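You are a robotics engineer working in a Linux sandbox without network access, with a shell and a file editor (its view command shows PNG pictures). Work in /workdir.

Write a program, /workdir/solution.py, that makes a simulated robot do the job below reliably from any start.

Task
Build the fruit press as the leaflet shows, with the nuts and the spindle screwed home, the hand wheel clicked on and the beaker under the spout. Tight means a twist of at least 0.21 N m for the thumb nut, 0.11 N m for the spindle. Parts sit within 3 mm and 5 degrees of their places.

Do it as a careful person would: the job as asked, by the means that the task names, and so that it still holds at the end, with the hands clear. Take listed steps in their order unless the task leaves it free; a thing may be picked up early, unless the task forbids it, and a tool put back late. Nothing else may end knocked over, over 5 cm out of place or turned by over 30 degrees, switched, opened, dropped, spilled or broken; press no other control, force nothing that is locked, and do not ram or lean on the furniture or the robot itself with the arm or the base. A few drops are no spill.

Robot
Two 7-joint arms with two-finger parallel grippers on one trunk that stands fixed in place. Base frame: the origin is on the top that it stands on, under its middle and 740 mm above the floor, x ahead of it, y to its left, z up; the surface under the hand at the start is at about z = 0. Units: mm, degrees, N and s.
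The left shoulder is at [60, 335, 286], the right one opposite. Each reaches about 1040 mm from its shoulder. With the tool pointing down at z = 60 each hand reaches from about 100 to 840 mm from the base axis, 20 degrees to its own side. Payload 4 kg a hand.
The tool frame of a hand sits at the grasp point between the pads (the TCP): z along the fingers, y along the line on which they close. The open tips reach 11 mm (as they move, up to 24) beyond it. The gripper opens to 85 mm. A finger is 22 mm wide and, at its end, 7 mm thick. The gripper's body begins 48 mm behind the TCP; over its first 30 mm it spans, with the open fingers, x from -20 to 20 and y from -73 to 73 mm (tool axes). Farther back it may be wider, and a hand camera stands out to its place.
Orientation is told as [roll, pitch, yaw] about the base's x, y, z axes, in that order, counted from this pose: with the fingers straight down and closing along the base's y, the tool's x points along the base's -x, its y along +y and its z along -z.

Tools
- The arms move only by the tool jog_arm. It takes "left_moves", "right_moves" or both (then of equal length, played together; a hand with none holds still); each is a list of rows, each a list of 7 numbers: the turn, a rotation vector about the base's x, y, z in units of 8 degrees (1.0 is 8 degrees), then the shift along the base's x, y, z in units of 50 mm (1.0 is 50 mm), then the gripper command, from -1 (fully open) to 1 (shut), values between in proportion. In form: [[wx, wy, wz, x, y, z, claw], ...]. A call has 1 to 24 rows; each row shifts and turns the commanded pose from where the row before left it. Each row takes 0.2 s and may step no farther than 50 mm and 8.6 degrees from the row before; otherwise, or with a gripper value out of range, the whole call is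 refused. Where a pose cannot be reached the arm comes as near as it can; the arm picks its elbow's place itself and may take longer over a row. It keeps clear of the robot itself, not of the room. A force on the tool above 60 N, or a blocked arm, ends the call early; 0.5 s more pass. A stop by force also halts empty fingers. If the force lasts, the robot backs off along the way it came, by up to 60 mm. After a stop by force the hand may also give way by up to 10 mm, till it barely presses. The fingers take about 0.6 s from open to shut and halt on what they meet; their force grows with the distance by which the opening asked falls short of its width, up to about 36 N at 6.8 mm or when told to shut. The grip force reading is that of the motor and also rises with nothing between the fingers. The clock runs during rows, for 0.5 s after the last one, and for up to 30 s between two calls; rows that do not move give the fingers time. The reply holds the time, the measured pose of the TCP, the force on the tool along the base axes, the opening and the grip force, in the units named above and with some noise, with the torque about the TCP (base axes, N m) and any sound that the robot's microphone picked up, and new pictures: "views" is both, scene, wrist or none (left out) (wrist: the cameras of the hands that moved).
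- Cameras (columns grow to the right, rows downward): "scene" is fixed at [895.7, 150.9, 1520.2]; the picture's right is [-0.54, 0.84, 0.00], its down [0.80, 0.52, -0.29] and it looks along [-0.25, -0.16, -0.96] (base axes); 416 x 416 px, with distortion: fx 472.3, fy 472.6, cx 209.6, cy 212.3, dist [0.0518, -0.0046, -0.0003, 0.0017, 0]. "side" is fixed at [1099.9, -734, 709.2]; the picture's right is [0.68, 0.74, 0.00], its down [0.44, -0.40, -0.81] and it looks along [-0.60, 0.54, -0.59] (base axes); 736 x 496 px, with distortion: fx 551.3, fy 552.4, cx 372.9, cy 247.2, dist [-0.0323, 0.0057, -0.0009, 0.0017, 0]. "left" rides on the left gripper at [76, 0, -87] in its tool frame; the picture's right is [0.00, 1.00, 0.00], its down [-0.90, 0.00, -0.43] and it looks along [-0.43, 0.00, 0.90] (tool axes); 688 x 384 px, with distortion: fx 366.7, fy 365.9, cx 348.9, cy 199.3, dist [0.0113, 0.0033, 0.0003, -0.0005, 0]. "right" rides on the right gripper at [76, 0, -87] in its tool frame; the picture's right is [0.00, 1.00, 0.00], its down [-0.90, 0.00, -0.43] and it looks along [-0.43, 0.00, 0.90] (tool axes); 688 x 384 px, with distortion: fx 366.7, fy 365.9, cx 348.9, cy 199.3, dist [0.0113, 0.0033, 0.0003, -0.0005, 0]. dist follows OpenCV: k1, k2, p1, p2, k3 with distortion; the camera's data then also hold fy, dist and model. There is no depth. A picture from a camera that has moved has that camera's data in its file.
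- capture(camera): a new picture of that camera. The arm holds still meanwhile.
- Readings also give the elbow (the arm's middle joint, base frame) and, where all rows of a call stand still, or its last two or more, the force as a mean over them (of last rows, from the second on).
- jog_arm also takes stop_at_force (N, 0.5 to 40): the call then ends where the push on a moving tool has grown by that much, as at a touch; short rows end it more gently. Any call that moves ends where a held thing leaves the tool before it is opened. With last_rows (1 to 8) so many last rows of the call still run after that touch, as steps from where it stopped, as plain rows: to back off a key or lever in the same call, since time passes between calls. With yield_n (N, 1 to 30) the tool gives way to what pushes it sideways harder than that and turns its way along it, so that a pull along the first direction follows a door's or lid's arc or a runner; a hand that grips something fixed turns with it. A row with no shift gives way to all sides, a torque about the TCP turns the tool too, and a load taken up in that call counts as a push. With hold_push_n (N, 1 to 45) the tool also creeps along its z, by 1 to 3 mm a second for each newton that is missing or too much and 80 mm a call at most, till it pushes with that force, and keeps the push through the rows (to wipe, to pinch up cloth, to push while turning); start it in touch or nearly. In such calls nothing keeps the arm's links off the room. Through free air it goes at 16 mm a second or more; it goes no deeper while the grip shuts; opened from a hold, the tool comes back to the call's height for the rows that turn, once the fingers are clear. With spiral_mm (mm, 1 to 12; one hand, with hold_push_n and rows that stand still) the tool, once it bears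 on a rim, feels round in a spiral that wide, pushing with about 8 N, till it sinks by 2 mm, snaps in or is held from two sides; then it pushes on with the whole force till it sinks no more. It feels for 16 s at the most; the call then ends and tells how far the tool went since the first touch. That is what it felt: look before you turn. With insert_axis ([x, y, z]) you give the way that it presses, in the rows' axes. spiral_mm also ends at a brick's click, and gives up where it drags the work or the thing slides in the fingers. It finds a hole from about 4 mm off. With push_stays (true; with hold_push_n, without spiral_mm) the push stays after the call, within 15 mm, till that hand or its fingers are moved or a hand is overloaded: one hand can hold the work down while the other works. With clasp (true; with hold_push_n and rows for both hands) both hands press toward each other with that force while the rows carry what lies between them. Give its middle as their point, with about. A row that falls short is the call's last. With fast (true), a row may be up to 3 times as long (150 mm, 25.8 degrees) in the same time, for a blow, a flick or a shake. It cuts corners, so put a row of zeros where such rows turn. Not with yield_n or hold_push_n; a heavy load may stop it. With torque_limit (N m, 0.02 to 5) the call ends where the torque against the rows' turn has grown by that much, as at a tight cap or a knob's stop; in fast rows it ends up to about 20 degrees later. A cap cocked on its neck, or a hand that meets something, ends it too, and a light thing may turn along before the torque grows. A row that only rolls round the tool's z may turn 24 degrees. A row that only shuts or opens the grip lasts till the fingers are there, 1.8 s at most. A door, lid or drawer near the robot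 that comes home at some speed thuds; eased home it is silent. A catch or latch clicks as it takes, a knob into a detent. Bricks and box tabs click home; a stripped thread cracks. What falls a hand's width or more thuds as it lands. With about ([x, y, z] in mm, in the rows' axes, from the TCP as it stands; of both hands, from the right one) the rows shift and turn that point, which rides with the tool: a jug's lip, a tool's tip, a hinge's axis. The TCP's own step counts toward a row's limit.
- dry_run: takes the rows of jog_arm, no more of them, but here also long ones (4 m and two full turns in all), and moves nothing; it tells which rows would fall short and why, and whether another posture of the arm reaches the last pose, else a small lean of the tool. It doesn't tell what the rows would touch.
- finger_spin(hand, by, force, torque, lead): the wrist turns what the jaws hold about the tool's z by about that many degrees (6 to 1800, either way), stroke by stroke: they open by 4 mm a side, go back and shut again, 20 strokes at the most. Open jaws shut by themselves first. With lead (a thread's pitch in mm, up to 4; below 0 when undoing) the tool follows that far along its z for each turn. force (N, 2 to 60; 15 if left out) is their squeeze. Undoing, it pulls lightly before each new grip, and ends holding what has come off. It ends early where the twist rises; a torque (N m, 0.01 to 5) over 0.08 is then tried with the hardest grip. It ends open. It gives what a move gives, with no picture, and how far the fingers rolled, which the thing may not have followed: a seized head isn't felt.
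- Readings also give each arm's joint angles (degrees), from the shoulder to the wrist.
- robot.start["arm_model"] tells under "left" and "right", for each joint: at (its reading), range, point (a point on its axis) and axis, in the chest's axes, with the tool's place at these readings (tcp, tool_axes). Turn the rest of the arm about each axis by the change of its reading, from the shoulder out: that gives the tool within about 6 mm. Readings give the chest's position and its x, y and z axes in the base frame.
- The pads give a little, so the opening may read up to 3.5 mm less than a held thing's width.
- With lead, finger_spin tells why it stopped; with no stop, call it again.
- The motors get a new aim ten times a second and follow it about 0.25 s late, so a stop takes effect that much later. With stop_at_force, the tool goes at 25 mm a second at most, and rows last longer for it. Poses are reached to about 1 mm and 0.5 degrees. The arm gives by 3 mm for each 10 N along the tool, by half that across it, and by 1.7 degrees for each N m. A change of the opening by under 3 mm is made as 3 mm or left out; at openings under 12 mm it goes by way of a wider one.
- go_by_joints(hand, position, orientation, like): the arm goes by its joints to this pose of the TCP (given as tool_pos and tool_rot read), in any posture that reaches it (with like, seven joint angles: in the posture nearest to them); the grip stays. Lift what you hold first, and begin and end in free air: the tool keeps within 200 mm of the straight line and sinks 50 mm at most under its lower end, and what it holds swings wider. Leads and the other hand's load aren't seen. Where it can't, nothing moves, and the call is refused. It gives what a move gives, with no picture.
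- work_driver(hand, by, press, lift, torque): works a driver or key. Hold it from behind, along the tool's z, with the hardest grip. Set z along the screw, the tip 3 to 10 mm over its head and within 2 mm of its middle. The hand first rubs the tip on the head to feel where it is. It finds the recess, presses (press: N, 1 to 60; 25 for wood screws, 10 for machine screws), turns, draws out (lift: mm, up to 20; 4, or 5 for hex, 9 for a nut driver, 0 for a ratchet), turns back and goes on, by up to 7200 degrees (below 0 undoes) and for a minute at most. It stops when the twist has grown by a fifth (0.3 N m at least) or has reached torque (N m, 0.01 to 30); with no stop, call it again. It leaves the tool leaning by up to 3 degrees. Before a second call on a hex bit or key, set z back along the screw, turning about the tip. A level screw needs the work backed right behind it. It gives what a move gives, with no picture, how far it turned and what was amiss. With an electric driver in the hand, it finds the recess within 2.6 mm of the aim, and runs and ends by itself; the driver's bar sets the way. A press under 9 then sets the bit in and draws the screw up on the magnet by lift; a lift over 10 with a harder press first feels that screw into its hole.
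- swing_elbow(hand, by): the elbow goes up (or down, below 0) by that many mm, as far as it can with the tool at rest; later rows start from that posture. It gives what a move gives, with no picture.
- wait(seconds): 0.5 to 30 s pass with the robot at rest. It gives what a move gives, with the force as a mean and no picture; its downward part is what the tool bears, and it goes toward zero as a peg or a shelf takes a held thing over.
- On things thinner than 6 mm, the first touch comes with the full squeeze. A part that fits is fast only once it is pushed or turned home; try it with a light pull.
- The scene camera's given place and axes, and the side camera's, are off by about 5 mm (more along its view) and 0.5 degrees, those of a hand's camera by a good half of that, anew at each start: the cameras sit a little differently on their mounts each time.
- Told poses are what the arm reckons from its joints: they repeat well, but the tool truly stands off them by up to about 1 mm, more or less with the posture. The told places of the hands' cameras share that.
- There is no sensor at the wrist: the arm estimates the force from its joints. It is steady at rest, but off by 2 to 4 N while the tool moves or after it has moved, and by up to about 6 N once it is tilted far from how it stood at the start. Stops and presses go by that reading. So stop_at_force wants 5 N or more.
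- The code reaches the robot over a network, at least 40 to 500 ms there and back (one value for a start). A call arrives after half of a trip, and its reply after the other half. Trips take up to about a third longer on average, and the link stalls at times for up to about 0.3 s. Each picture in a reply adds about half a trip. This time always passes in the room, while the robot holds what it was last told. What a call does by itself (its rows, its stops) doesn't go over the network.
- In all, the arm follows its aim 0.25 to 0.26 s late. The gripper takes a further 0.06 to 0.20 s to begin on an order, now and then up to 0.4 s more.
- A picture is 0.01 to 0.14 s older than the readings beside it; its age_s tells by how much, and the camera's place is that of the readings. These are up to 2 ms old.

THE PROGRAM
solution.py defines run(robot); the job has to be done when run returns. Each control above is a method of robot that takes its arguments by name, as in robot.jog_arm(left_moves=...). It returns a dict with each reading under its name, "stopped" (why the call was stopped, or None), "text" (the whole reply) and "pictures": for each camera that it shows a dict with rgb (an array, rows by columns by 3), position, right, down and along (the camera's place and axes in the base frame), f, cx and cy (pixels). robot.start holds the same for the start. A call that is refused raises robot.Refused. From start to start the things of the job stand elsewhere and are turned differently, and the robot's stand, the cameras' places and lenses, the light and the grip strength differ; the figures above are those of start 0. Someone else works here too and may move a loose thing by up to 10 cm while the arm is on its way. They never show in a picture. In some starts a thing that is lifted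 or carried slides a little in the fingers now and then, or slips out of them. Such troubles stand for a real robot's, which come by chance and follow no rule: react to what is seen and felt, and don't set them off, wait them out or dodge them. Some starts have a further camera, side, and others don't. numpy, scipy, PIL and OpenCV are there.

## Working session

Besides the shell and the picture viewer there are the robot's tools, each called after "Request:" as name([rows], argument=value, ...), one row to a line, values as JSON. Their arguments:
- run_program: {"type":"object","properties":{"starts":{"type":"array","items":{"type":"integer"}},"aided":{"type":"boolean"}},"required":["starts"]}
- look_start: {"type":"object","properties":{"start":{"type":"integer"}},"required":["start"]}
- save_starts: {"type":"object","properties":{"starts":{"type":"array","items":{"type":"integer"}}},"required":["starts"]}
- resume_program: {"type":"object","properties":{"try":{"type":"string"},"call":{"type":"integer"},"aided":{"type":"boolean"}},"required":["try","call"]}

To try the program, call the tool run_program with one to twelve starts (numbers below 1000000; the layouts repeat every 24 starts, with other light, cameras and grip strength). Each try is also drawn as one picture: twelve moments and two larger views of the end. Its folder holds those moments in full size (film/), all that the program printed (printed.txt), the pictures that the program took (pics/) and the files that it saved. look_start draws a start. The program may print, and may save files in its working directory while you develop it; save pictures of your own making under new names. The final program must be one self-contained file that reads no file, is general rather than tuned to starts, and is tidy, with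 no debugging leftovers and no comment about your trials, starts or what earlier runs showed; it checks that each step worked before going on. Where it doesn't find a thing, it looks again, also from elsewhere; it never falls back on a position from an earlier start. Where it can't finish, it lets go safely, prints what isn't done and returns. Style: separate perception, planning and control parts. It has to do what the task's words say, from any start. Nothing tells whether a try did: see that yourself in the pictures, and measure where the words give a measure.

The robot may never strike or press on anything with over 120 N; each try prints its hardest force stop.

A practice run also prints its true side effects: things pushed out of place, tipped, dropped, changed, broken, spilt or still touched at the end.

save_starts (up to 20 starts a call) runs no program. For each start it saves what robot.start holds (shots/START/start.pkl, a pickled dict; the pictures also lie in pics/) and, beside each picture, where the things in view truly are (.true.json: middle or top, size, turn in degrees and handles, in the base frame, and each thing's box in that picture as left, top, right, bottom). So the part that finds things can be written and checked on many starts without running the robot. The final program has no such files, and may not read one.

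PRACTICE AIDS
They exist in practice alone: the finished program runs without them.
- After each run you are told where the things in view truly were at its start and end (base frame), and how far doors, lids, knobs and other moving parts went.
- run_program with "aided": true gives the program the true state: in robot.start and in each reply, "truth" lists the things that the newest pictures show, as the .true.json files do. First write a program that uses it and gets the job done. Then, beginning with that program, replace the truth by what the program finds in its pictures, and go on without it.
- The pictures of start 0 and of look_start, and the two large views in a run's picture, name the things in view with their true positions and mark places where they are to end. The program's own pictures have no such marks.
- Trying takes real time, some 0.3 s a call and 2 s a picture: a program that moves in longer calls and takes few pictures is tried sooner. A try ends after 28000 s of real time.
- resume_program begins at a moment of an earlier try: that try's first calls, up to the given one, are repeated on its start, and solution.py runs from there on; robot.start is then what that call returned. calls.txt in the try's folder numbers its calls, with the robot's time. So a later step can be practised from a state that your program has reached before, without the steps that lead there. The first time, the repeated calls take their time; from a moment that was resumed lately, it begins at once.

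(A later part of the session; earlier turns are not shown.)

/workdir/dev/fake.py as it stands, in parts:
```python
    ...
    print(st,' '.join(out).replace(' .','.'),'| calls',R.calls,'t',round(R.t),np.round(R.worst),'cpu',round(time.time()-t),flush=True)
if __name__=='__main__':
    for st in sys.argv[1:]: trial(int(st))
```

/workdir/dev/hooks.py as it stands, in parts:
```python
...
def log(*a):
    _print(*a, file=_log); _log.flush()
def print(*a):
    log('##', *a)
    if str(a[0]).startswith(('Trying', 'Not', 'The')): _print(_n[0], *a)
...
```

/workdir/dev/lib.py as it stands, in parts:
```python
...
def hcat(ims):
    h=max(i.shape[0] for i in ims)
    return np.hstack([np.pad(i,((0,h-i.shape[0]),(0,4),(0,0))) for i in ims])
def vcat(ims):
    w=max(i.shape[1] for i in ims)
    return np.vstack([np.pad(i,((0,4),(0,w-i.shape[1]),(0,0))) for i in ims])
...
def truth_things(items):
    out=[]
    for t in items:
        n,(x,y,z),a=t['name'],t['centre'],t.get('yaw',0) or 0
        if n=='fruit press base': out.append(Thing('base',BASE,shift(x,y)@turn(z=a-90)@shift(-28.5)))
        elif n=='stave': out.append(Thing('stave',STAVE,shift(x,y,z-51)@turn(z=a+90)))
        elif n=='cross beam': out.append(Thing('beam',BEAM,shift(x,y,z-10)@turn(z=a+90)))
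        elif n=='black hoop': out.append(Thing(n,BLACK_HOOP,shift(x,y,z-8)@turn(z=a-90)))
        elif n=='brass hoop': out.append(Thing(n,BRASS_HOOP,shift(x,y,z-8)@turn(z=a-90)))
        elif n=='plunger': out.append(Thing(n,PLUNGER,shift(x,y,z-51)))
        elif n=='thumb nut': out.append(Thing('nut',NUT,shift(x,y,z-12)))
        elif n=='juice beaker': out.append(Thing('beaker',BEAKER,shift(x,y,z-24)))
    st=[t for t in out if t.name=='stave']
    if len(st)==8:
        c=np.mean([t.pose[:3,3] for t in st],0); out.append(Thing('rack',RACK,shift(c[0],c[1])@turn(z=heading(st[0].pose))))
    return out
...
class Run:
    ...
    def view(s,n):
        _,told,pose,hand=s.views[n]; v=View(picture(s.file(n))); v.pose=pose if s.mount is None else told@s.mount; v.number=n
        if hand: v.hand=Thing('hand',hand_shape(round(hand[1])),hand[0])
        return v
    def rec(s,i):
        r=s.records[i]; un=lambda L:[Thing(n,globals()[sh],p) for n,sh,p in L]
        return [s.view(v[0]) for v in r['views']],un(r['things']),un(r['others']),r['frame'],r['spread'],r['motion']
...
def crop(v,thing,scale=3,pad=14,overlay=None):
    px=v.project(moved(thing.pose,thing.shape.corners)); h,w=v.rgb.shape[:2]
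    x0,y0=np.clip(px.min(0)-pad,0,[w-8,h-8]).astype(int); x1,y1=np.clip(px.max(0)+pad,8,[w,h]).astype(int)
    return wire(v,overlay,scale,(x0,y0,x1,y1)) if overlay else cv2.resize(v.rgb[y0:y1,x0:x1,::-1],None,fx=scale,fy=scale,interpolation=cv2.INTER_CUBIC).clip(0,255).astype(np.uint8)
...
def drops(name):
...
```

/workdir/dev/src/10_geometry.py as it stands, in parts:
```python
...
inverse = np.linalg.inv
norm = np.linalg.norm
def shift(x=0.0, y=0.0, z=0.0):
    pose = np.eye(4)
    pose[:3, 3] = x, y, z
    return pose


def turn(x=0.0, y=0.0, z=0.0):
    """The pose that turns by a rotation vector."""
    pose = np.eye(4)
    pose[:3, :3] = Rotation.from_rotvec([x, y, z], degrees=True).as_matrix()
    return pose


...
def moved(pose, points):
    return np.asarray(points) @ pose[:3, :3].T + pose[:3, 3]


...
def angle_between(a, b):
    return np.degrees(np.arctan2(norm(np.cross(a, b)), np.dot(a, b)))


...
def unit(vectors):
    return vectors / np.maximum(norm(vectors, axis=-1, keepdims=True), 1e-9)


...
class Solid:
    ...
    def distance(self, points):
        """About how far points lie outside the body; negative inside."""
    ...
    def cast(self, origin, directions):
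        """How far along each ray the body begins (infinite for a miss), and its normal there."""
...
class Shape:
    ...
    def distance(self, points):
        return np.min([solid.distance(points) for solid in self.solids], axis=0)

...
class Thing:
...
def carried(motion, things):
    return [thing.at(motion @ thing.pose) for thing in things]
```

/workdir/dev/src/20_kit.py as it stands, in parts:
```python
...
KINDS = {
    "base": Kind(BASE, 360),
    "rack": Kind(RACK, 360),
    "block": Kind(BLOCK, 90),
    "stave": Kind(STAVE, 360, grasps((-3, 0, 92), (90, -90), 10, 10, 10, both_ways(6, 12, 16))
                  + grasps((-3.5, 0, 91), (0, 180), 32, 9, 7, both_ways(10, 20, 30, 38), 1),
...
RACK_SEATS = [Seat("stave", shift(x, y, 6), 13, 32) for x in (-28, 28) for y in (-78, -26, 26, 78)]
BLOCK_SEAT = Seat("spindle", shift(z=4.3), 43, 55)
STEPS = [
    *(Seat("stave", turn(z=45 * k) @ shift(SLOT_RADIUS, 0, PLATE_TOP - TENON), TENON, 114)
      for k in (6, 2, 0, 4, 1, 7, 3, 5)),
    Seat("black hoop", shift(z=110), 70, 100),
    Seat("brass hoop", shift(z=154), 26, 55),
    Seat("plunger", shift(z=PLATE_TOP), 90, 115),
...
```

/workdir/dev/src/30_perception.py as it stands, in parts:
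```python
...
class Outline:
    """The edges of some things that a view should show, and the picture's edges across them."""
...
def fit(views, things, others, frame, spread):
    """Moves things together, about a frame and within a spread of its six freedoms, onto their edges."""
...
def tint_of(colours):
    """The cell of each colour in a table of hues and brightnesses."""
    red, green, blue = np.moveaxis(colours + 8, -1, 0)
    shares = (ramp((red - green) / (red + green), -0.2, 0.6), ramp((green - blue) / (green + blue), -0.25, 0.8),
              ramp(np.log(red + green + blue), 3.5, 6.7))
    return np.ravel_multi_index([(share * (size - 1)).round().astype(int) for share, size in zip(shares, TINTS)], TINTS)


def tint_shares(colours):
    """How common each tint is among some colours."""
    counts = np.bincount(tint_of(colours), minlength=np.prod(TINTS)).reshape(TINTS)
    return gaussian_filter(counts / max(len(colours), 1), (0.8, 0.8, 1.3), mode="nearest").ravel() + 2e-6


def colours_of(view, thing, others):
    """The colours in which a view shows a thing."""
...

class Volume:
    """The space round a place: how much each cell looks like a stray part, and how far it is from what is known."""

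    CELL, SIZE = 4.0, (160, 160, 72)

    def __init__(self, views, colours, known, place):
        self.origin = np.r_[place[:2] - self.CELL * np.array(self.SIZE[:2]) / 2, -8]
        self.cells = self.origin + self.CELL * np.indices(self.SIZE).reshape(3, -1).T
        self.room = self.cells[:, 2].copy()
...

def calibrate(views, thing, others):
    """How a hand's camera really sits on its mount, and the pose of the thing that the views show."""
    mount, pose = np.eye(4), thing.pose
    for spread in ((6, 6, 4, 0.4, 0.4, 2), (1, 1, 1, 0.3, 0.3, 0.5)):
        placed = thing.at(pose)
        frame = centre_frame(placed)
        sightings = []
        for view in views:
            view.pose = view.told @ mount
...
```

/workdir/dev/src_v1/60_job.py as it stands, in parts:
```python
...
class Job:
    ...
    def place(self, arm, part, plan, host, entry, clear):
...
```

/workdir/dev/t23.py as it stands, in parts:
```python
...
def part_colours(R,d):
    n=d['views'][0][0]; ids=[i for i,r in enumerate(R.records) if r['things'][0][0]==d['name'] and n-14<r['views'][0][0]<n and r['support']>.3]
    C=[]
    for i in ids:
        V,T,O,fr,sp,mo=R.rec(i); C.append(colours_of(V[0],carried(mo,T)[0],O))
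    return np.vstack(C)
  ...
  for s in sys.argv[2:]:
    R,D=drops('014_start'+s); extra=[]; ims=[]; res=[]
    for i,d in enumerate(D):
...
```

View /workdir/tmp/a.png

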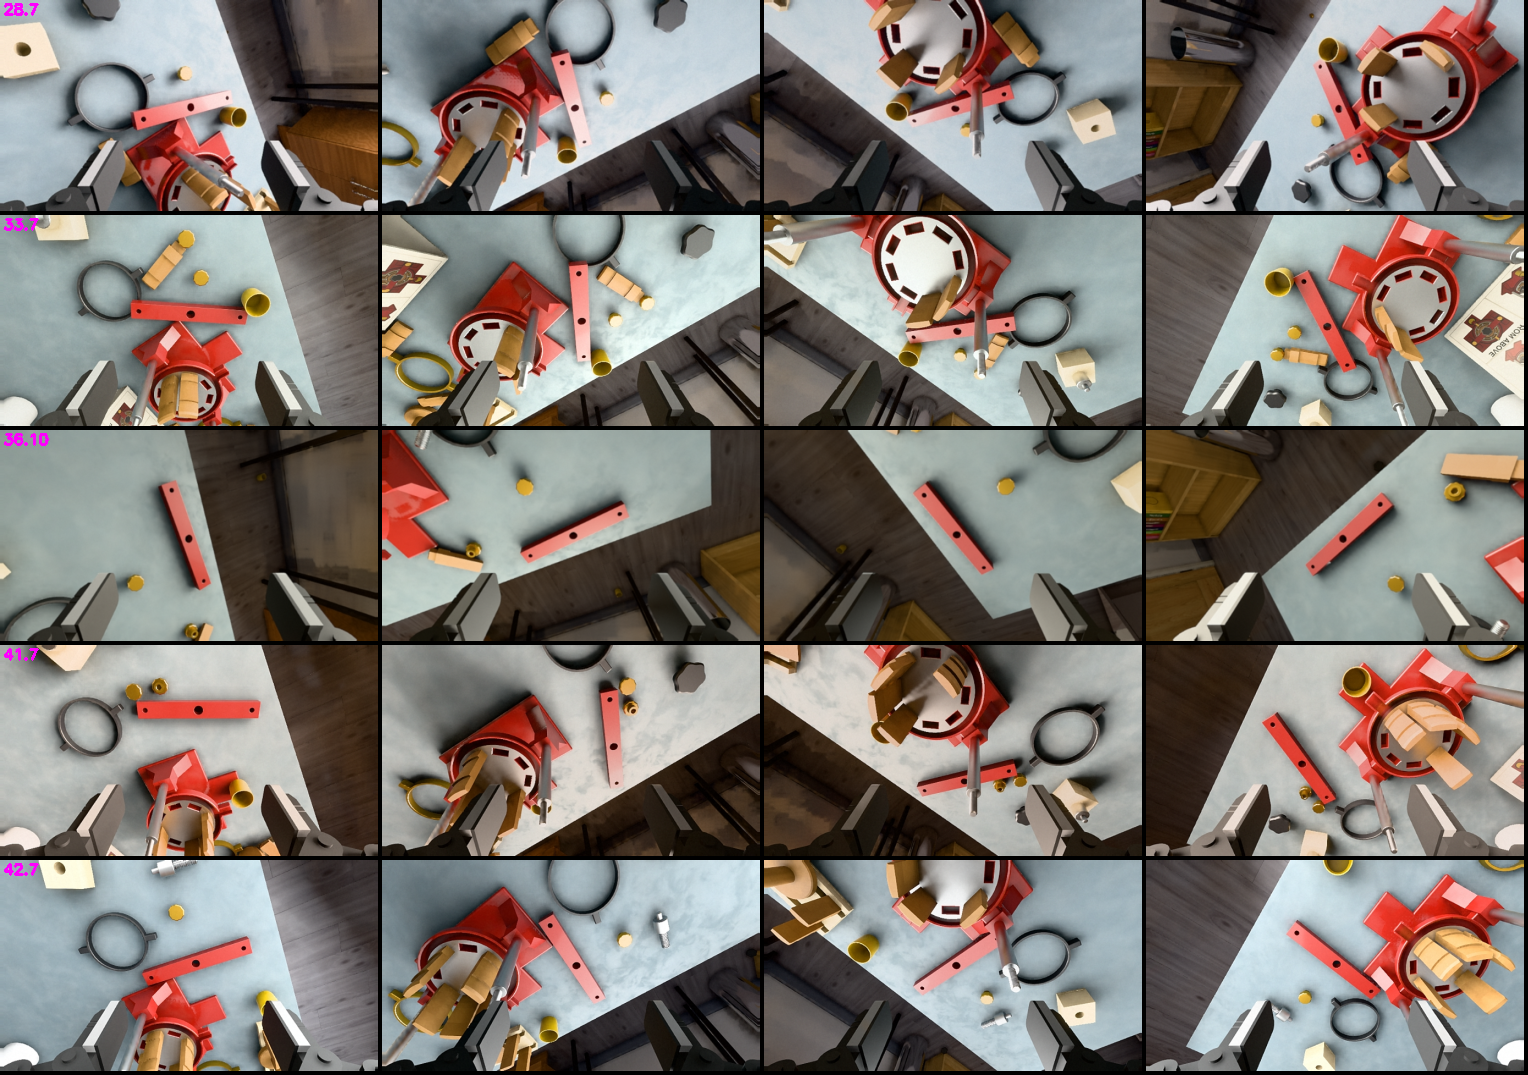

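```bash
cd /workdir/dev; cat > t25.py <<'EOF'
from t23 import *
def odds_map(view,shares,known):
    colours = cv2.GaussianBlur(view.rgb, (0, 0), 0.7)[::2, ::2]; shp=colours.shape[:2]
    pixels = 2 * np.indices(colours.shape[:2]).reshape(2, -1).T[:, ::-1]
    depth, _, material = view.cast(known, pixels)
    colours = colours.reshape(-1, 3)
    tints, odds = tint_of(colours), np.zeros(len(pixels))
    for name in set(material):
        here = material == name
        odds[here] = np.log(shares[tints[here]] / tint_shares(colours[here])[tints[here]])
    return np.clip(odds/1.5,-1.5,1).reshape(shp), colours.reshape(*shp,3)
ims=[]
for a in sys.argv[1:]:
    s,i=a.split('.'); R,D=drops('014_start'+s); d=D[int(i)]; sh=tint_shares(part_colours(R,d)); row=[]
    for v in d['V'][1:5:2]:
        o,c=odds_map(v,sh,d['K']); row+=[c[...,::-1].astype(np.uint8),cv2.applyColorMap(((o+1.5)/2.5*255).astype(np.uint8),cv2.COLORMAP_JET)]
    row[0]=row[0].copy(); cv2.putText(row[0],a+d['name'],(3,14),0,.5,(255,0,255),2); ims.append(hcat(row))
cv2.imwrite('/workdir/tmp/a.png',vcat(ims))
EOF
python3 t25.py 36.10 33.7 24.6 24.7 37.5 42.4
```

```text
(no output)
```

View /workdir/tmp/a.png

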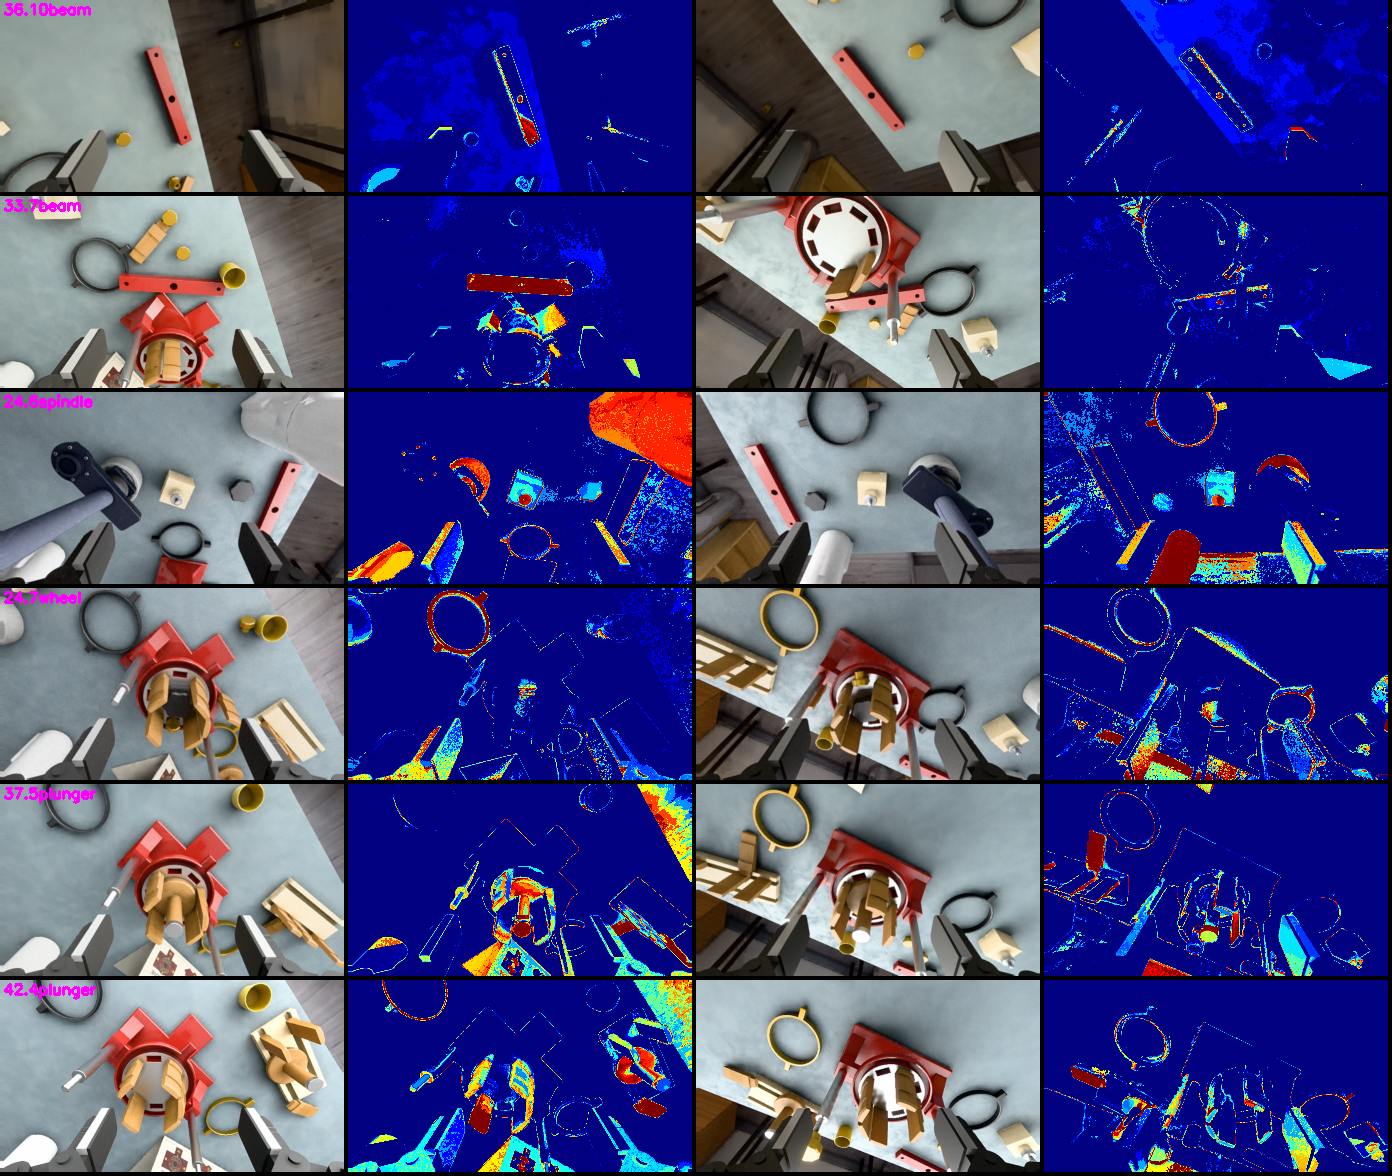

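```bash
cd /workdir/dev; python3 - <<'EOF'
s=open('src/30_perception.py').read()
a=s.index('class Volume:'); b=s.index('def calibrate(views')
new='''def palette_of(colours):
    """How common each tint is on a thing of some colours, in any shade and gloss."""
    chance = np.random.default_rng(0)
    colours = chance.choice(colours, 30000)
    shade, gloss = np.exp(chance.normal(-0.15, 0.35, (len(colours), 1))), chance.exponential(9, (len(colours), 1))
    return tint_shares(np.minimum(colours * shade + gloss, 255))


class Clues:
    """How much each pixel of a view, at half its size, looks like a stray part and unlike what should be there."""

    def __init__(self, view, palette, known):
        self.view = view
        self.colours = cv2.GaussianBlur(view.rgb, (0, 0), 0.7)[::2, ::2]
        size = self.colours.shape[:2]
        depth, _, material = view.cast(known, 2 * np.indices(size).reshape(2, -1).T[:, ::-1])
        self.depth, material = depth.reshape(size), material.reshape(size)
        self.table = self._table_top(material == "table")
        material[(material == "table") & ~self.table] = "floor"
        tints, self.odds = tint_of(self.colours), np.zeros(size)
        for name in set(material.ravel()):
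            here = material == name
            self.odds[here] = np.log(palette[tints[here]] / tint_shares(self.colours[here])[tints[here]])
        self.odds = np.clip(self.odds / 1.5, -1.2, 1)

    def _table_top(self, free):
        """The table is the one large, light and convex thing."""
        light = self.colours[..., 2]
        top = cv2.erode((free & (light > 0.55 * np.percentile(light[free], 85))).astype(np.uint8), np.ones((5, 5)))
        _, labels, stats, _ = cv2.connectedComponentsWithStats(top)
        large = (top > 0) & (stats[labels, cv2.CC_STAT_AREA] > 0.1 * top.sum())
        outline = np.argwhere(large | ~free & (self.depth > 200))[:, ::-1]
        return cv2.dilate(cv2.fillConvexPoly(0 * top, cv2.convexHull(outline), 1), np.ones((5, 5))) > 0

    def at(self, points, layer):
        """A layer's values where the view shows some points, and whether it does show them."""
        local = moved(inverse(self.view.pose), points)
        pixels = (local / np.maximum(local[..., 2:], 1.0) @ self.view.lens[1::-1].T / 2 + 0.5).astype(int)
        index = np.ravel_multi_index(np.moveaxis(pixels, -1, 0), layer.shape, mode="clip")
        shown = ((pixels > 0) & (pixels < layer.shape)).all(-1)
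        shown &= norm(local, axis=-1) < self.depth.ravel()[index] + 4
        return layer.ravel()[index] * shown, shown


class Volume:
    """The space round a place in which a stray part is sought."""

    CELL, SIZE = 4.0, (150, 150, 72)

    def __init__(self, clues, known, place):
        self.clues = clues
        self.origin = np.r_[place[:2] - self.CELL * np.array(self.SIZE[:2]) / 2, -8]
        self.cells = self.origin + self.CELL * np.indices(self.SIZE).reshape(3, -1).T
        feet = self.cells[::self.SIZE[2]] * [1, 1, 0]
        votes = sum(2 * on_top.astype(int) - shown for on_top, shown in (clue.at(feet, clue.table) for clue in clues))
        self.room = self.cells[:, 2] + 100 * np.repeat(votes < 0, self.SIZE[2])
        for thing in known:
            corners = moved(thing.pose, thing.shape.corners)
            near = ((self.cells > corners.min(0) - 12) & (self.cells < corners.max(0) + 12)).all(1)
            self.room[near] = np.minimum(self.room[near], thing.distance(self.cells[near]))
        self.likeness = np.mean([clue.at(self.cells, clue.odds)[0] for clue in clues], axis=0)

    def index(self, points):
        cells = ((points - self.origin) / self.CELL).round().astype(int)
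        return np.ravel_multi_index(np.moveaxis(cells, -1, 0), self.SIZE, mode="clip")

    def unrest(self, points):
        """How badly each set of points sinks into what is known, or floats above it."""
        room = self.room[self.index(points)]
        return 0.3 * np.maximum(-room - 1.5, 0).mean(-1) + 0.02 * np.maximum(room.min(-1) - 3, 0)

    def merit(self, points, normals):
        """How well each set of surface points covers the pixels that look like the part."""
        merit = -self.unrest(points)
        for clue in self.clues:
            facing = np.einsum("nki,ni->nk", normals, unit(clue.view.pose[:3, 3] - points[:, 0]))
            merit += 4 * (np.maximum(facing, 0) * clue.at(points, clue.odds)[0]).mean(1) / len(self.clues)
        return merit

    def poses(self, shape, count):
        """The likeliest poses of a shape, each with its merit."""
        chance = np.random.default_rng(0)
        skin = chance.choice(shape.skin, 150)
        normals = unit(np.transpose([shape.distance(skin + step) - shape.distance(skin - step) for step in np.eye(3) / 2]))
        skin = skin - shape.middle

        def turned(rotations, vectors):
            return vectors @ rotations.as_matrix().transpose(0, 2, 1)

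        def merit(rotations, places):
            return self.merit(turned(rotations, skin) + places[:, None], turned(rotations, normals))

        weights = np.maximum(self.likeness - 0.1, 1e-3) ** 2 * (self.room > 0) * (self.room < 40)
        rotations = Rotation.random(100000, chance)
        places = (chance.choice(self.cells, len(rotations), p=weights / weights.sum())
                  - rotations.apply(chance.choice(skin, len(rotations))))
        points = turned(rotations, skin[:30]) + places[:, None]
        best = np.argsort(self.unrest(points) - self.likeness[self.index(points)].mean(1))[:300]
        rotations, places = rotations[best], places[best]
        merits = merit(rotations, places)
        for stride in np.geomspace(6, 0.7, 250):
            twists = chance.normal(size=places.shape) * stride * 0.8 / np.maximum(np.ptp(skin, axis=0) @ (1 - np.eye(3)) / 3, 12)
            trial = rotations * Rotation.from_rotvec(twists), places + chance.normal(size=places.shape) * stride * 0.5
            gained = merit(*trial)
            better = gained > merits
            merits[better], places[better] = gained[better], trial[1][better]
            rotations = Rotation.from_quat(np.where(better[:, None], trial[0].as_quat(), rotations.as_quat()))
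        poses = []
        for index in np.argsort(-merits):
            pose = shift(*places[index]) @ turn(*rotations[index].as_rotvec(degrees=True)) @ shift(*-shape.middle)
            if len(poses) < count and all(unlike(shape, pose, other) > 3.5 for _, other in poses):
                poses.append((merits[index], pose))
        return poses


def unlike(shape, pose, other):
    """How far the surface of a shape at one pose stands out of the shape at another."""
    return shape.distance(moved(inverse(other) @ pose, shape.skin[::5])).max()


def free_fit(views, part, known, reach):
    """Fits a part in all its freedoms, within a few times `reach` of where it is thought to be."""
    size = np.ptp(part.shape.corners, axis=0)
    sways = np.minimum(np.degrees(2.5 * reach / (size.sum() - size)), 3 * reach) * [1, 1, bool(KINDS[part.name].period)]
    return fit(views, [part], known, part.pose @ shift(*part.shape.middle), (reach, reach, reach, *sways))


def hunt(views, part, colours, known, place, guesses=()):
    """The likeliest pose of a part that may lie anyhow round a place, and the fit that backs it."""
    def best_of(poses, reach):
        fits = [(free_fit(views, part.at(pose), known, reach), pose) for pose in poses]
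        found, pose = max(fits, key=lambda pair: pair[0].weight)
        return found, found.motion @ pose

    palette = palette_of(colours)
    poses = Volume([Clues(view, palette, known) for view in views], known, place).poses(part.shape, 10)
    print("hull", [round(m, 2) for m, _ in poses])
    middle = shift(*part.shape.middle)
    _, pose = best_of([pose for merit, pose in poses if merit > 0.5 * poses[0][0]] + list(guesses), 3)
    return best_of([pose] + [pose @ middle @ turn(*axis * 180) @ inverse(middle) for axis in np.eye(3)], 2)


'''
open('src/30_perception.py','w').write(s[:a]+new+s[b:])
EOF
cat > t23.py <<'EOF'
from lib import *
import lib
TN={'stave':'stave','nut':'thumb nut','beam':'cross beam','beaker':'juice beaker'}
def part_colours(R,d):
    n=d['views'][0][0]; ids=[i for i,r in enumerate(R.records) if r['things'][0][0]==d['name'] and n-14<r['views'][0][0]<n and r['support']>.3]
    C=[]
    for i in ids:
        V,T,O,fr,sp,mo=R.rec(i); C.append(colours_of(V[0],carried(mo,T)[0],O))
    return np.vstack(C)
def guesses(d):
    K=d['K']; G=[]
    for h,seats in (('base',STEPS),('rack',RACK_SEATS),('block',[BLOCK_SEAT])):
        for H in [k for k in K if k.name==h]:
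            for s in seats:
                P=H.pose@s.pose
                if s.name==d['name'] and norm((P-d['at'])[:2,3])<45 and all(norm((k.pose-P)[:3,3])>15 for k in K if k.name==s.name): G.append(P)
    return G
if __name__=='__main__':
  for s in sys.argv[2:]:
    R,D=drops('014_start'+s); extra=[]; ims=[]; res=[]
    for i,d in enumerate(D):
        if sys.argv[1]!='all' and d['name'] not in sys.argv[1].split(','): continue
        if len(d['V'])<4: continue
        t0=time.time(); part=Thing(d['name'],KINDS[d['name']].shape,np.eye(4)); out=[]
        lib.print=lambda *a:out.append(a[1][:3])
        f,P=hunt(d['V'][1:],part,part_colours(R,d),d['K']+extra,d['at'][:3,3],guesses(d)); p=part.at(P)
        tr=[t for t in d['truth'] if t['name']==TN.get(d['name'],d['name']) and all(norm(k.middle-t['centre'])>8 for k in d['K']+extra if k.name==p.name)]
        t=min(tr,key=lambda t:norm(t['centre']-p.middle)) if tr else None
        bad=f.support<.5 or (t and norm(t['centre']-p.middle)>5)
        print(f"{'*' if bad else ' '}{s}.{i} {d['name']:8} sup {f.support:.2f} ext {f.extent:4.0f} mid {p.middle.round()} tilt {angle_between(P[:3,2],[0,0,1]):3.0f} |", f"err {norm(t['centre']-p.middle):.0f} tilt {t.get('tilt')} {t['centre'] if bad else ''}" if t else '', np.array(out[0]), round(time.time()-t0),'s',flush=True)
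        if f.weight>10: extra.append(p)
        res.append((i,P,f.support,f.extent))
        if bad:
            v=min(d['V'][1:],key=lambda v:-Outline(v,[p],d['K'],1).weights.sum()); im=crop(v,p,2,24,[p]+d['K']+extra); cv2.putText(im,f'{s}.{i}',(3,14),0,.5,(255,0,255),2); ims.append(im)
    if ims: cv2.imwrite(f'/workdir/tmp/h{s}.png',hcat(ims))
    pickle.dump(res,open(f'/workdir/tmp/h{s}.pkl','wb'))
EOF
export OMP_NUM_THREADS=1; rm -f /workdir/tmp/h??.png; (timeout 570 python3 t23.py all 24 33 34 35 36 > /workdir/tmp/o1.txt 2>&1 &  timeout 570 python3 t23.py all 37 39 40 41 42 > /workdir/tmp/o2.txt 2>&1; wait); cat /workdir/tmp/o1.txt /workdir/tmp/o2.txt
```

```text
 24.0 stave    sup 0.75 ext  388 mid [ 421. -125.  134.] tilt  15 | err 1 tilt 15  [0.24 0.14 0.11] 11 s
 24.1 stave    sup 0.78 ext  260 mid [ 500. -124.   64.] tilt   0 | err 1 tilt 0  [0.28 0.27 0.27] 10 s
*24.2 nut      sup 0.44 ext  164 mid [511.  42.  10.] tilt  35 | err 4 tilt 62 [508.0, 42.0, 13.0] [1.15 1.15 1.13] 8 s
 24.3 black hoop sup 0.71 ext  842 mid [236.  16.   9.] tilt   0 | err 1 tilt 0  [0.88 0.87 0.83] 10 s
*24.4 nut      sup 0.40 ext  149 mid [507.  45.  13.] tilt 119 | err 3 tilt 62 [508.0, 42.0, 13.0] [0.76 0.73 0.72] 8 s
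 24.5 plunger  sup 0.63 ext  518 mid [ 579. -402.   54.] tilt   1 | err 3 tilt 0  [0.89 0.88 0.88] 8 s
 24.6 spindle  sup 0.59 ext  256 mid [90. 98. 47.] tilt   0 |  [0.69 0.69 0.69] 9 s
*24.7 wheel    sup 0.10 ext   74 mid [ 389. -100.  275.] tilt   3 |  [0.04 0.01 0.01] 7 s
*33.0 stave    sup 0.27 ext  264 mid [567. -55.  35.] tilt  41 | err 33 tilt 90 [584.0, -49.0, 8.0] [0.31 0.29 0.29] 11 s
 33.1 stave    sup 0.86 ext  383 mid [602. 391.  13.] tilt  90 | err 1 tilt 90  [0.77 0.77 0.76] 11 s
*33.2 stave    sup 0.18 ext   37 mid [ 811. -115.   10.] tilt  99 | err 237 tilt 90 [584.0, -49.0, 8.0] [0.14 0.14 0.14] 9 s
 33.3 stave    sup 0.87 ext  354 mid [584. -48.   8.] tilt  91 | err 1 tilt 90  [0.61 0.58 0.58] 10 s
 33.4 nut      sup 0.66 ext  182 mid [667. 515.  12.] tilt  23 | err 2 tilt 0  [1.04 1.02 1.02] 8 s
 33.5 spindle  sup 0.56 ext  254 mid [492. 633.  46.] tilt   1 |  [0.14 0.14 0.13] 7 s
 33.6 wheel    sup 0.81 ext  300 mid [610. 636.  15.] tilt   1 |  [1.17 1.16 1.15] 8 s
 33.7 beam     sup 0.85 ext  699 mid [611. 387.  18.] tilt   4 | err 1 tilt 4  [0.14 0.14 0.12] 13 s
 33.8 plunger  sup 0.53 ext  533 mid [530. 243. 143.] tilt   0 | err 2 tilt 0  [0.33 0.33 0.3 ] 13 s
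 34.0 stave    sup 0.79 ext  270 mid [624. 162.   6.] tilt  90 | err 2 tilt 90  [0.71 0.69 0.68] 13 s
 34.1 stave    sup 0.85 ext  335 mid [699. 200.   5.] tilt  94 | err 3 tilt 94  [1.23 1.23 1.22] 12 s
*34.2 stave    sup 0.26 ext  181 mid [738. 303.  38.] tilt  51 | err 264 tilt 90 [709.0, 41.0, 36.0] [0.39 0.38 0.37] 11 s
 34.3 stave    sup 0.82 ext  391 mid [630. -99.  13.] tilt 105 | err 2 tilt 105  [1.16 1.14 1.13] 10 s
 34.4 spindle  sup 0.51 ext  258 mid [464. 593.  40.] tilt   0 |  [0.59 0.58 0.55] 11 s
 34.5 beam     sup 0.90 ext  599 mid [729. 590.   9.] tilt 179 | err 2 tilt 0  [0.24 0.24 0.23] 11 s
 34.6 plunger  sup 0.62 ext  488 mid [357.  27.  25.] tilt 109 | err 3 tilt 107  [0.72 0.72 0.71] 9 s
 34.7 wheel    sup 0.69 ext  276 mid [526. 475.  18.] tilt  46 |  [0.39 0.38 0.38] 9 s
 34.8 black hoop sup 0.65 ext  653 mid [445. 509.   7.] tilt   0 | err 2 tilt 0  [1.01 0.98 0.95] 10 s
 35.0 stave    sup 0.75 ext  349 mid [564.  85.  17.] tilt  89 | err 1 tilt 89  [0.96 0.94 0.94] 9 s
 35.1 stave    sup 0.79 ext  402 mid [516. 294. 127.] tilt   0 | err 1 tilt 0  [0.17 0.17 0.17] 11 s
 35.2 stave    sup 0.70 ext  333 mid [520. 319.  97.] tilt  87 | err 1 tilt 87  [0.26 0.25 0.24] 12 s
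 35.3 beam     sup 0.92 ext  557 mid [720. 549.   9.] tilt   0 | err 2 tilt 0  [0.78 0.73 0.72] 14 s
 35.4 nut      sup 0.68 ext  180 mid [671. 415.  13.] tilt  25 | err 2 tilt 0  [1.34 1.32 1.32] 9 s
*35.5 nut      sup 0.48 ext  145 mid [679. 385.  11.] tilt 155 | err 3 tilt 67 [680.0, 387.0, 13.0] [1.04 1.04 1.04] 9 s
*35.6 wheel    sup 0.17 ext   81 mid [553. 110.  14.] tilt 169 |  [0.1 0.1 0.1] 10 s
 35.7 spindle  sup 0.50 ext  218 mid [537. 629.  46.] tilt   0 |  [0.31 0.31 0.3 ] 9 s
 36.0 stave    sup 0.81 ext  304 mid [ 688. -147.   62.] tilt  27 | err 0 tilt 27  [0.33 0.31 0.3 ] 9 s
*36.1 stave    sup 0.31 ext  151 mid [268. 111.  36.] tilt 115 | err 285 tilt 90 [515.0, 239.0, 98.0] [0.2  0.18 0.18] 9 s
 36.2 stave    sup 0.73 ext  450 mid [589. -45.   8.] tilt  90 | err 0 tilt 90  [0.76 0.75 0.74] 11 s
*36.3 stave    sup 0.30 ext   95 mid [263. 106.  33.] tilt  68 | err 292 tilt 90 [515.0, 239.0, 98.0] [0.19 0.18 0.17] 9 s
 36.4 stave    sup 0.76 ext  313 mid [523. 114.   8.] tilt  90 | err 0 tilt 90  [0.97 0.95 0.94] 8 s
 36.5 nut      sup 0.67 ext  175 mid [689. 352.  12.] tilt 180 | err 1 tilt 180  [1.04 1.02 1.02] 7 s
*36.6 beaker   sup 0.83 ext    8 mid [459.  -2.  47.] tilt  43 | err 1643 tilt 0 [1787.0, 594.0, -716.0] [0.03 0.02 0.02] 9 s
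 36.7 nut      sup 0.67 ext  184 mid [612. 515.  13.] tilt  25 | err 2 tilt 0  [1.15 1.14 1.12] 10 s
*36.8 wheel    sup 0.00 ext    0 mid [325. 871. -21.] tilt 150 |  [0.07 0.05 0.05] 8 s
*36.9 spindle  sup 0.33 ext  307 mid [472. 437.  19.] tilt 104 |  [0.74 0.64 0.62] 10 s
*36.10 beam     sup 0.30 ext   11 mid [457. 302.  53.] tilt  43 | err 381 tilt 0 [736.0, 557.0, 10.0] [0.03 0.02 0.02] 8 s
 37.0 stave    sup 0.83 ext  276 mid [ 678. -129.   56.] tilt   0 | err 1 tilt 0  [0.01 0.01 0.01] 10 s
 37.1 stave    sup 0.82 ext  385 mid [597. -30.  16.] tilt 102 | err 2 tilt 101  [1.04 1.04 1.04] 9 s
*37.2 wheel    sup 0.37 ext  277 mid [710. 568.  23.] tilt  60 |  [0.6  0.59 0.59] 9 s
*37.3 beaker   sup 0.39 ext  191 mid [723. 285.  16.] tilt  77 | err 10 tilt 0 [719.0, 290.0, 24.0] [1.04 1.03 1.02] 8 s
 37.4 nut      sup 0.67 ext  180 mid [660. 511.  12.] tilt  24 | err 2 tilt 0  [1.08 1.07 1.03] 7 s
 37.5 plunger  sup 0.54 ext  453 mid [502. 245. 142.] tilt   1 | err 2 tilt 0  [0.02 0.02 0.02] 9 s
*37.6 spindle  sup 0.14 ext  189 mid [255. 139.   4.] tilt  94 |  [0.73 0.73 0.73] 8 s
 39.0 stave    sup 0.86 ext  274 mid [681. -87.  56.] tilt   0 | err 2 tilt 0  [0.03 0.02 0.01] 9 s
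 39.1 stave    sup 0.79 ext  368 mid [705. 177.  12.] tilt  82 | err 2 tilt 82  [0.85 0.84 0.84] 10 s
 39.2 stave    sup 0.85 ext  324 mid [657. 231.  28.] tilt  90 | err 2 tilt 90  [0.42 0.41 0.41] 10 s
 39.3 beaker   sup 0.73 ext  274 mid [664. 254.  67.] tilt   1 | err 2 tilt 0  [0.7  0.68 0.68] 10 s
 39.4 nut      sup 0.70 ext  167 mid [629. 424.  13.] tilt  25 | err 2 tilt 0  [1.18 1.17 1.17] 11 s
 39.5 wheel    sup 0.52 ext  276 mid [678. 476.  15.] tilt 177 |  [1.1  1.06 0.98] 9 s
 39.6 nut      sup 0.73 ext  152 mid [594. 404.  12.] tilt   2 | err 1 tilt 0  [0.87 0.86 0.86] 8 s
*39.7 plunger  sup 0.26 ext   37 mid [293.  98.  36.] tilt 127 | err 467 tilt 108 [618.0, -237.0, 28.0] [0.04 0.04 0.04] 6 s
 40.0 stave    sup 0.74 ext  405 mid [650. 113.   6.] tilt  94 | err 1 tilt 94  [0.94 0.93 0.93] 9 s
 40.1 stave    sup 0.56 ext  413 mid [600.   4.   6.] tilt  94 | err 1 tilt 94  [1.23 1.22 1.2 ] 10 s
*40.2 brass hoop sup 0.38 ext   20 mid [223. -32.  65.] tilt  65 | err 398 tilt 62 [540.0, 194.0, 145.0] [0.02 0.02 0.01] 11 s
*40.3 wheel    sup 0.10 ext   15 mid [326. 842.  25.] tilt  85 |  [0.06 0.06 0.05] 8 s
 40.4 plunger  sup 0.63 ext  516 mid [ 609. -172.   52.] tilt   1 | err 1 tilt 0  [0.64 0.63 0.63] 10 s
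 40.5 nut      sup 0.67 ext  184 mid [673. 488.  14.] tilt  26 | err 2 tilt 0  [1.11 1.1  1.08] 12 s
 40.6 nut      sup 0.55 ext  180 mid [736. 361.  12.] tilt  53 | err 3 tilt 62  [0.69 0.68 0.65] 10 s
*40.7 beam     sup 0.29 ext   48 mid [ 448. -104.   29.] tilt  56 | err 427 tilt 8 [534.0, 254.0, 245.0] [0.06 0.05 0.05] 11 s
 41.0 stave    sup 0.73 ext  380 mid [520. 200. 127.] tilt   0 | err 2 tilt 0  [0.34 0.33 0.31] 12 s
*41.1 stave    sup 0.29 ext  292 mid [642.  22.  62.] tilt  14 | err 49 tilt 94 [670.0, 1.0, 27.0] [0.08 0.07 0.05] 8 s
 41.2 stave    sup 0.83 ext  330 mid [576. 245. 126.] tilt   0 | err 1 tilt 0  [0.1  0.06 0.06] 9 s
 41.3 stave    sup 0.84 ext  312 mid [670.   1.  27.] tilt  94 | err 2 tilt 94  [0.35 0.34 0.33] 9 s
*41.4 plunger  sup 0.29 ext  192 mid [620. -67.  48.] tilt 101 | err 46 tilt 108 [612.0, -26.0, 28.0] [0.11 0.11 0.1 ] 9 s
 41.5 beaker   sup 0.62 ext  277 mid [654. 233.  35.] tilt   1 | err 2 tilt 0  [0.45 0.43 0.42] 9 s
 41.6 nut      sup 0.79 ext  175 mid [557. 441.  11.] tilt 180 | err 2 tilt 180  [1.24 1.22 1.18] 10 s
 41.7 beam     sup 0.85 ext  656 mid [651. 436.  10.] tilt 180 | err 1 tilt 180  [0.48 0.47 0.45] 14 s
*41.8 spindle  sup 0.32 ext  281 mid [561. 588.  12.] tilt  88 |  [0.71 0.71 0.71] 9 s
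*41.9 wheel    sup 0.18 ext  197 mid [537. 604.  17.] tilt 162 |  [0.42 0.38 0.38] 9 s
 42.0 stave    sup 0.84 ext  379 mid [441. 263. 127.] tilt   0 | err 0 tilt 0  [0.02 0.02 0.02] 10 s
 42.1 stave    sup 0.88 ext  284 mid [689.  48.  56.] tilt   0 | err 1 tilt 0  [0.04 0.03 0.02] 8 s
 42.2 nut      sup 0.78 ext  166 mid [494. 162. 254.] tilt   0 | err 1 tilt 0  [0.64 0.63 0.62] 9 s
 42.3 black hoop sup 0.78 ext  844 mid [489. 502.   8.] tilt   0 | err 1 tilt 0  [0.92 0.92 0.82] 12 s
*42.4 plunger  sup 0.20 ext  163 mid [677. -67.  35.] tilt 133 | err 151 tilt 0 [705.0, 77.0, 71.0] [0.14 0.13 0.13] 10 s
*42.5 wheel    sup 0.31 ext    8 mid [404. 510.  31.] tilt  69 |  [0.01 0.01 0.  ] 8 s
*42.6 spindle  sup 0.39 ext  270 mid [658. 583.  12.] tilt  87 |  [0.6  0.6  0.59] 9 s
 42.7 beam     sup 0.89 ext  672 mid [620. 400.  10.] tilt   1 | err 1 tilt 0  [0.88 0.87 0.87] 11 s
```

```bash
cd /workdir/dev; cat > t25.py <<'EOF'
from t23 import *
ims=[]
for a in sys.argv[1:]:
    s,i=a.split('.'); R,D=drops('014_start'+s); d=D[int(i)]; sh=palette_of(part_colours(R,d)); row=[]
    for k,v in enumerate(d['V'][1:5]):
        c=Clues(v,sh,d['K']); o=cv2.applyColorMap(((c.odds+1.2)/2.2*255).astype(np.uint8),cv2.COLORMAP_JET); im=c.colours[...,::-1].astype(np.uint8).copy()
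        cv2.drawContours(im,cv2.findContours(c.table.astype(np.uint8),0,1)[0],-1,(0,255,0),1)
        row+=[im,o] if k%2==0 else []
    cv2.putText(row[0],a+d['name'],(3,14),0,.5,(255,0,255),2); ims.append(hcat(row))
cv2.imwrite('/workdir/tmp/a.png',vcat(ims))
EOF
python3 t25.py 36.10 39.7 40.2 36.1 40.7 36.8 37.6
```

```text
(no output)
```

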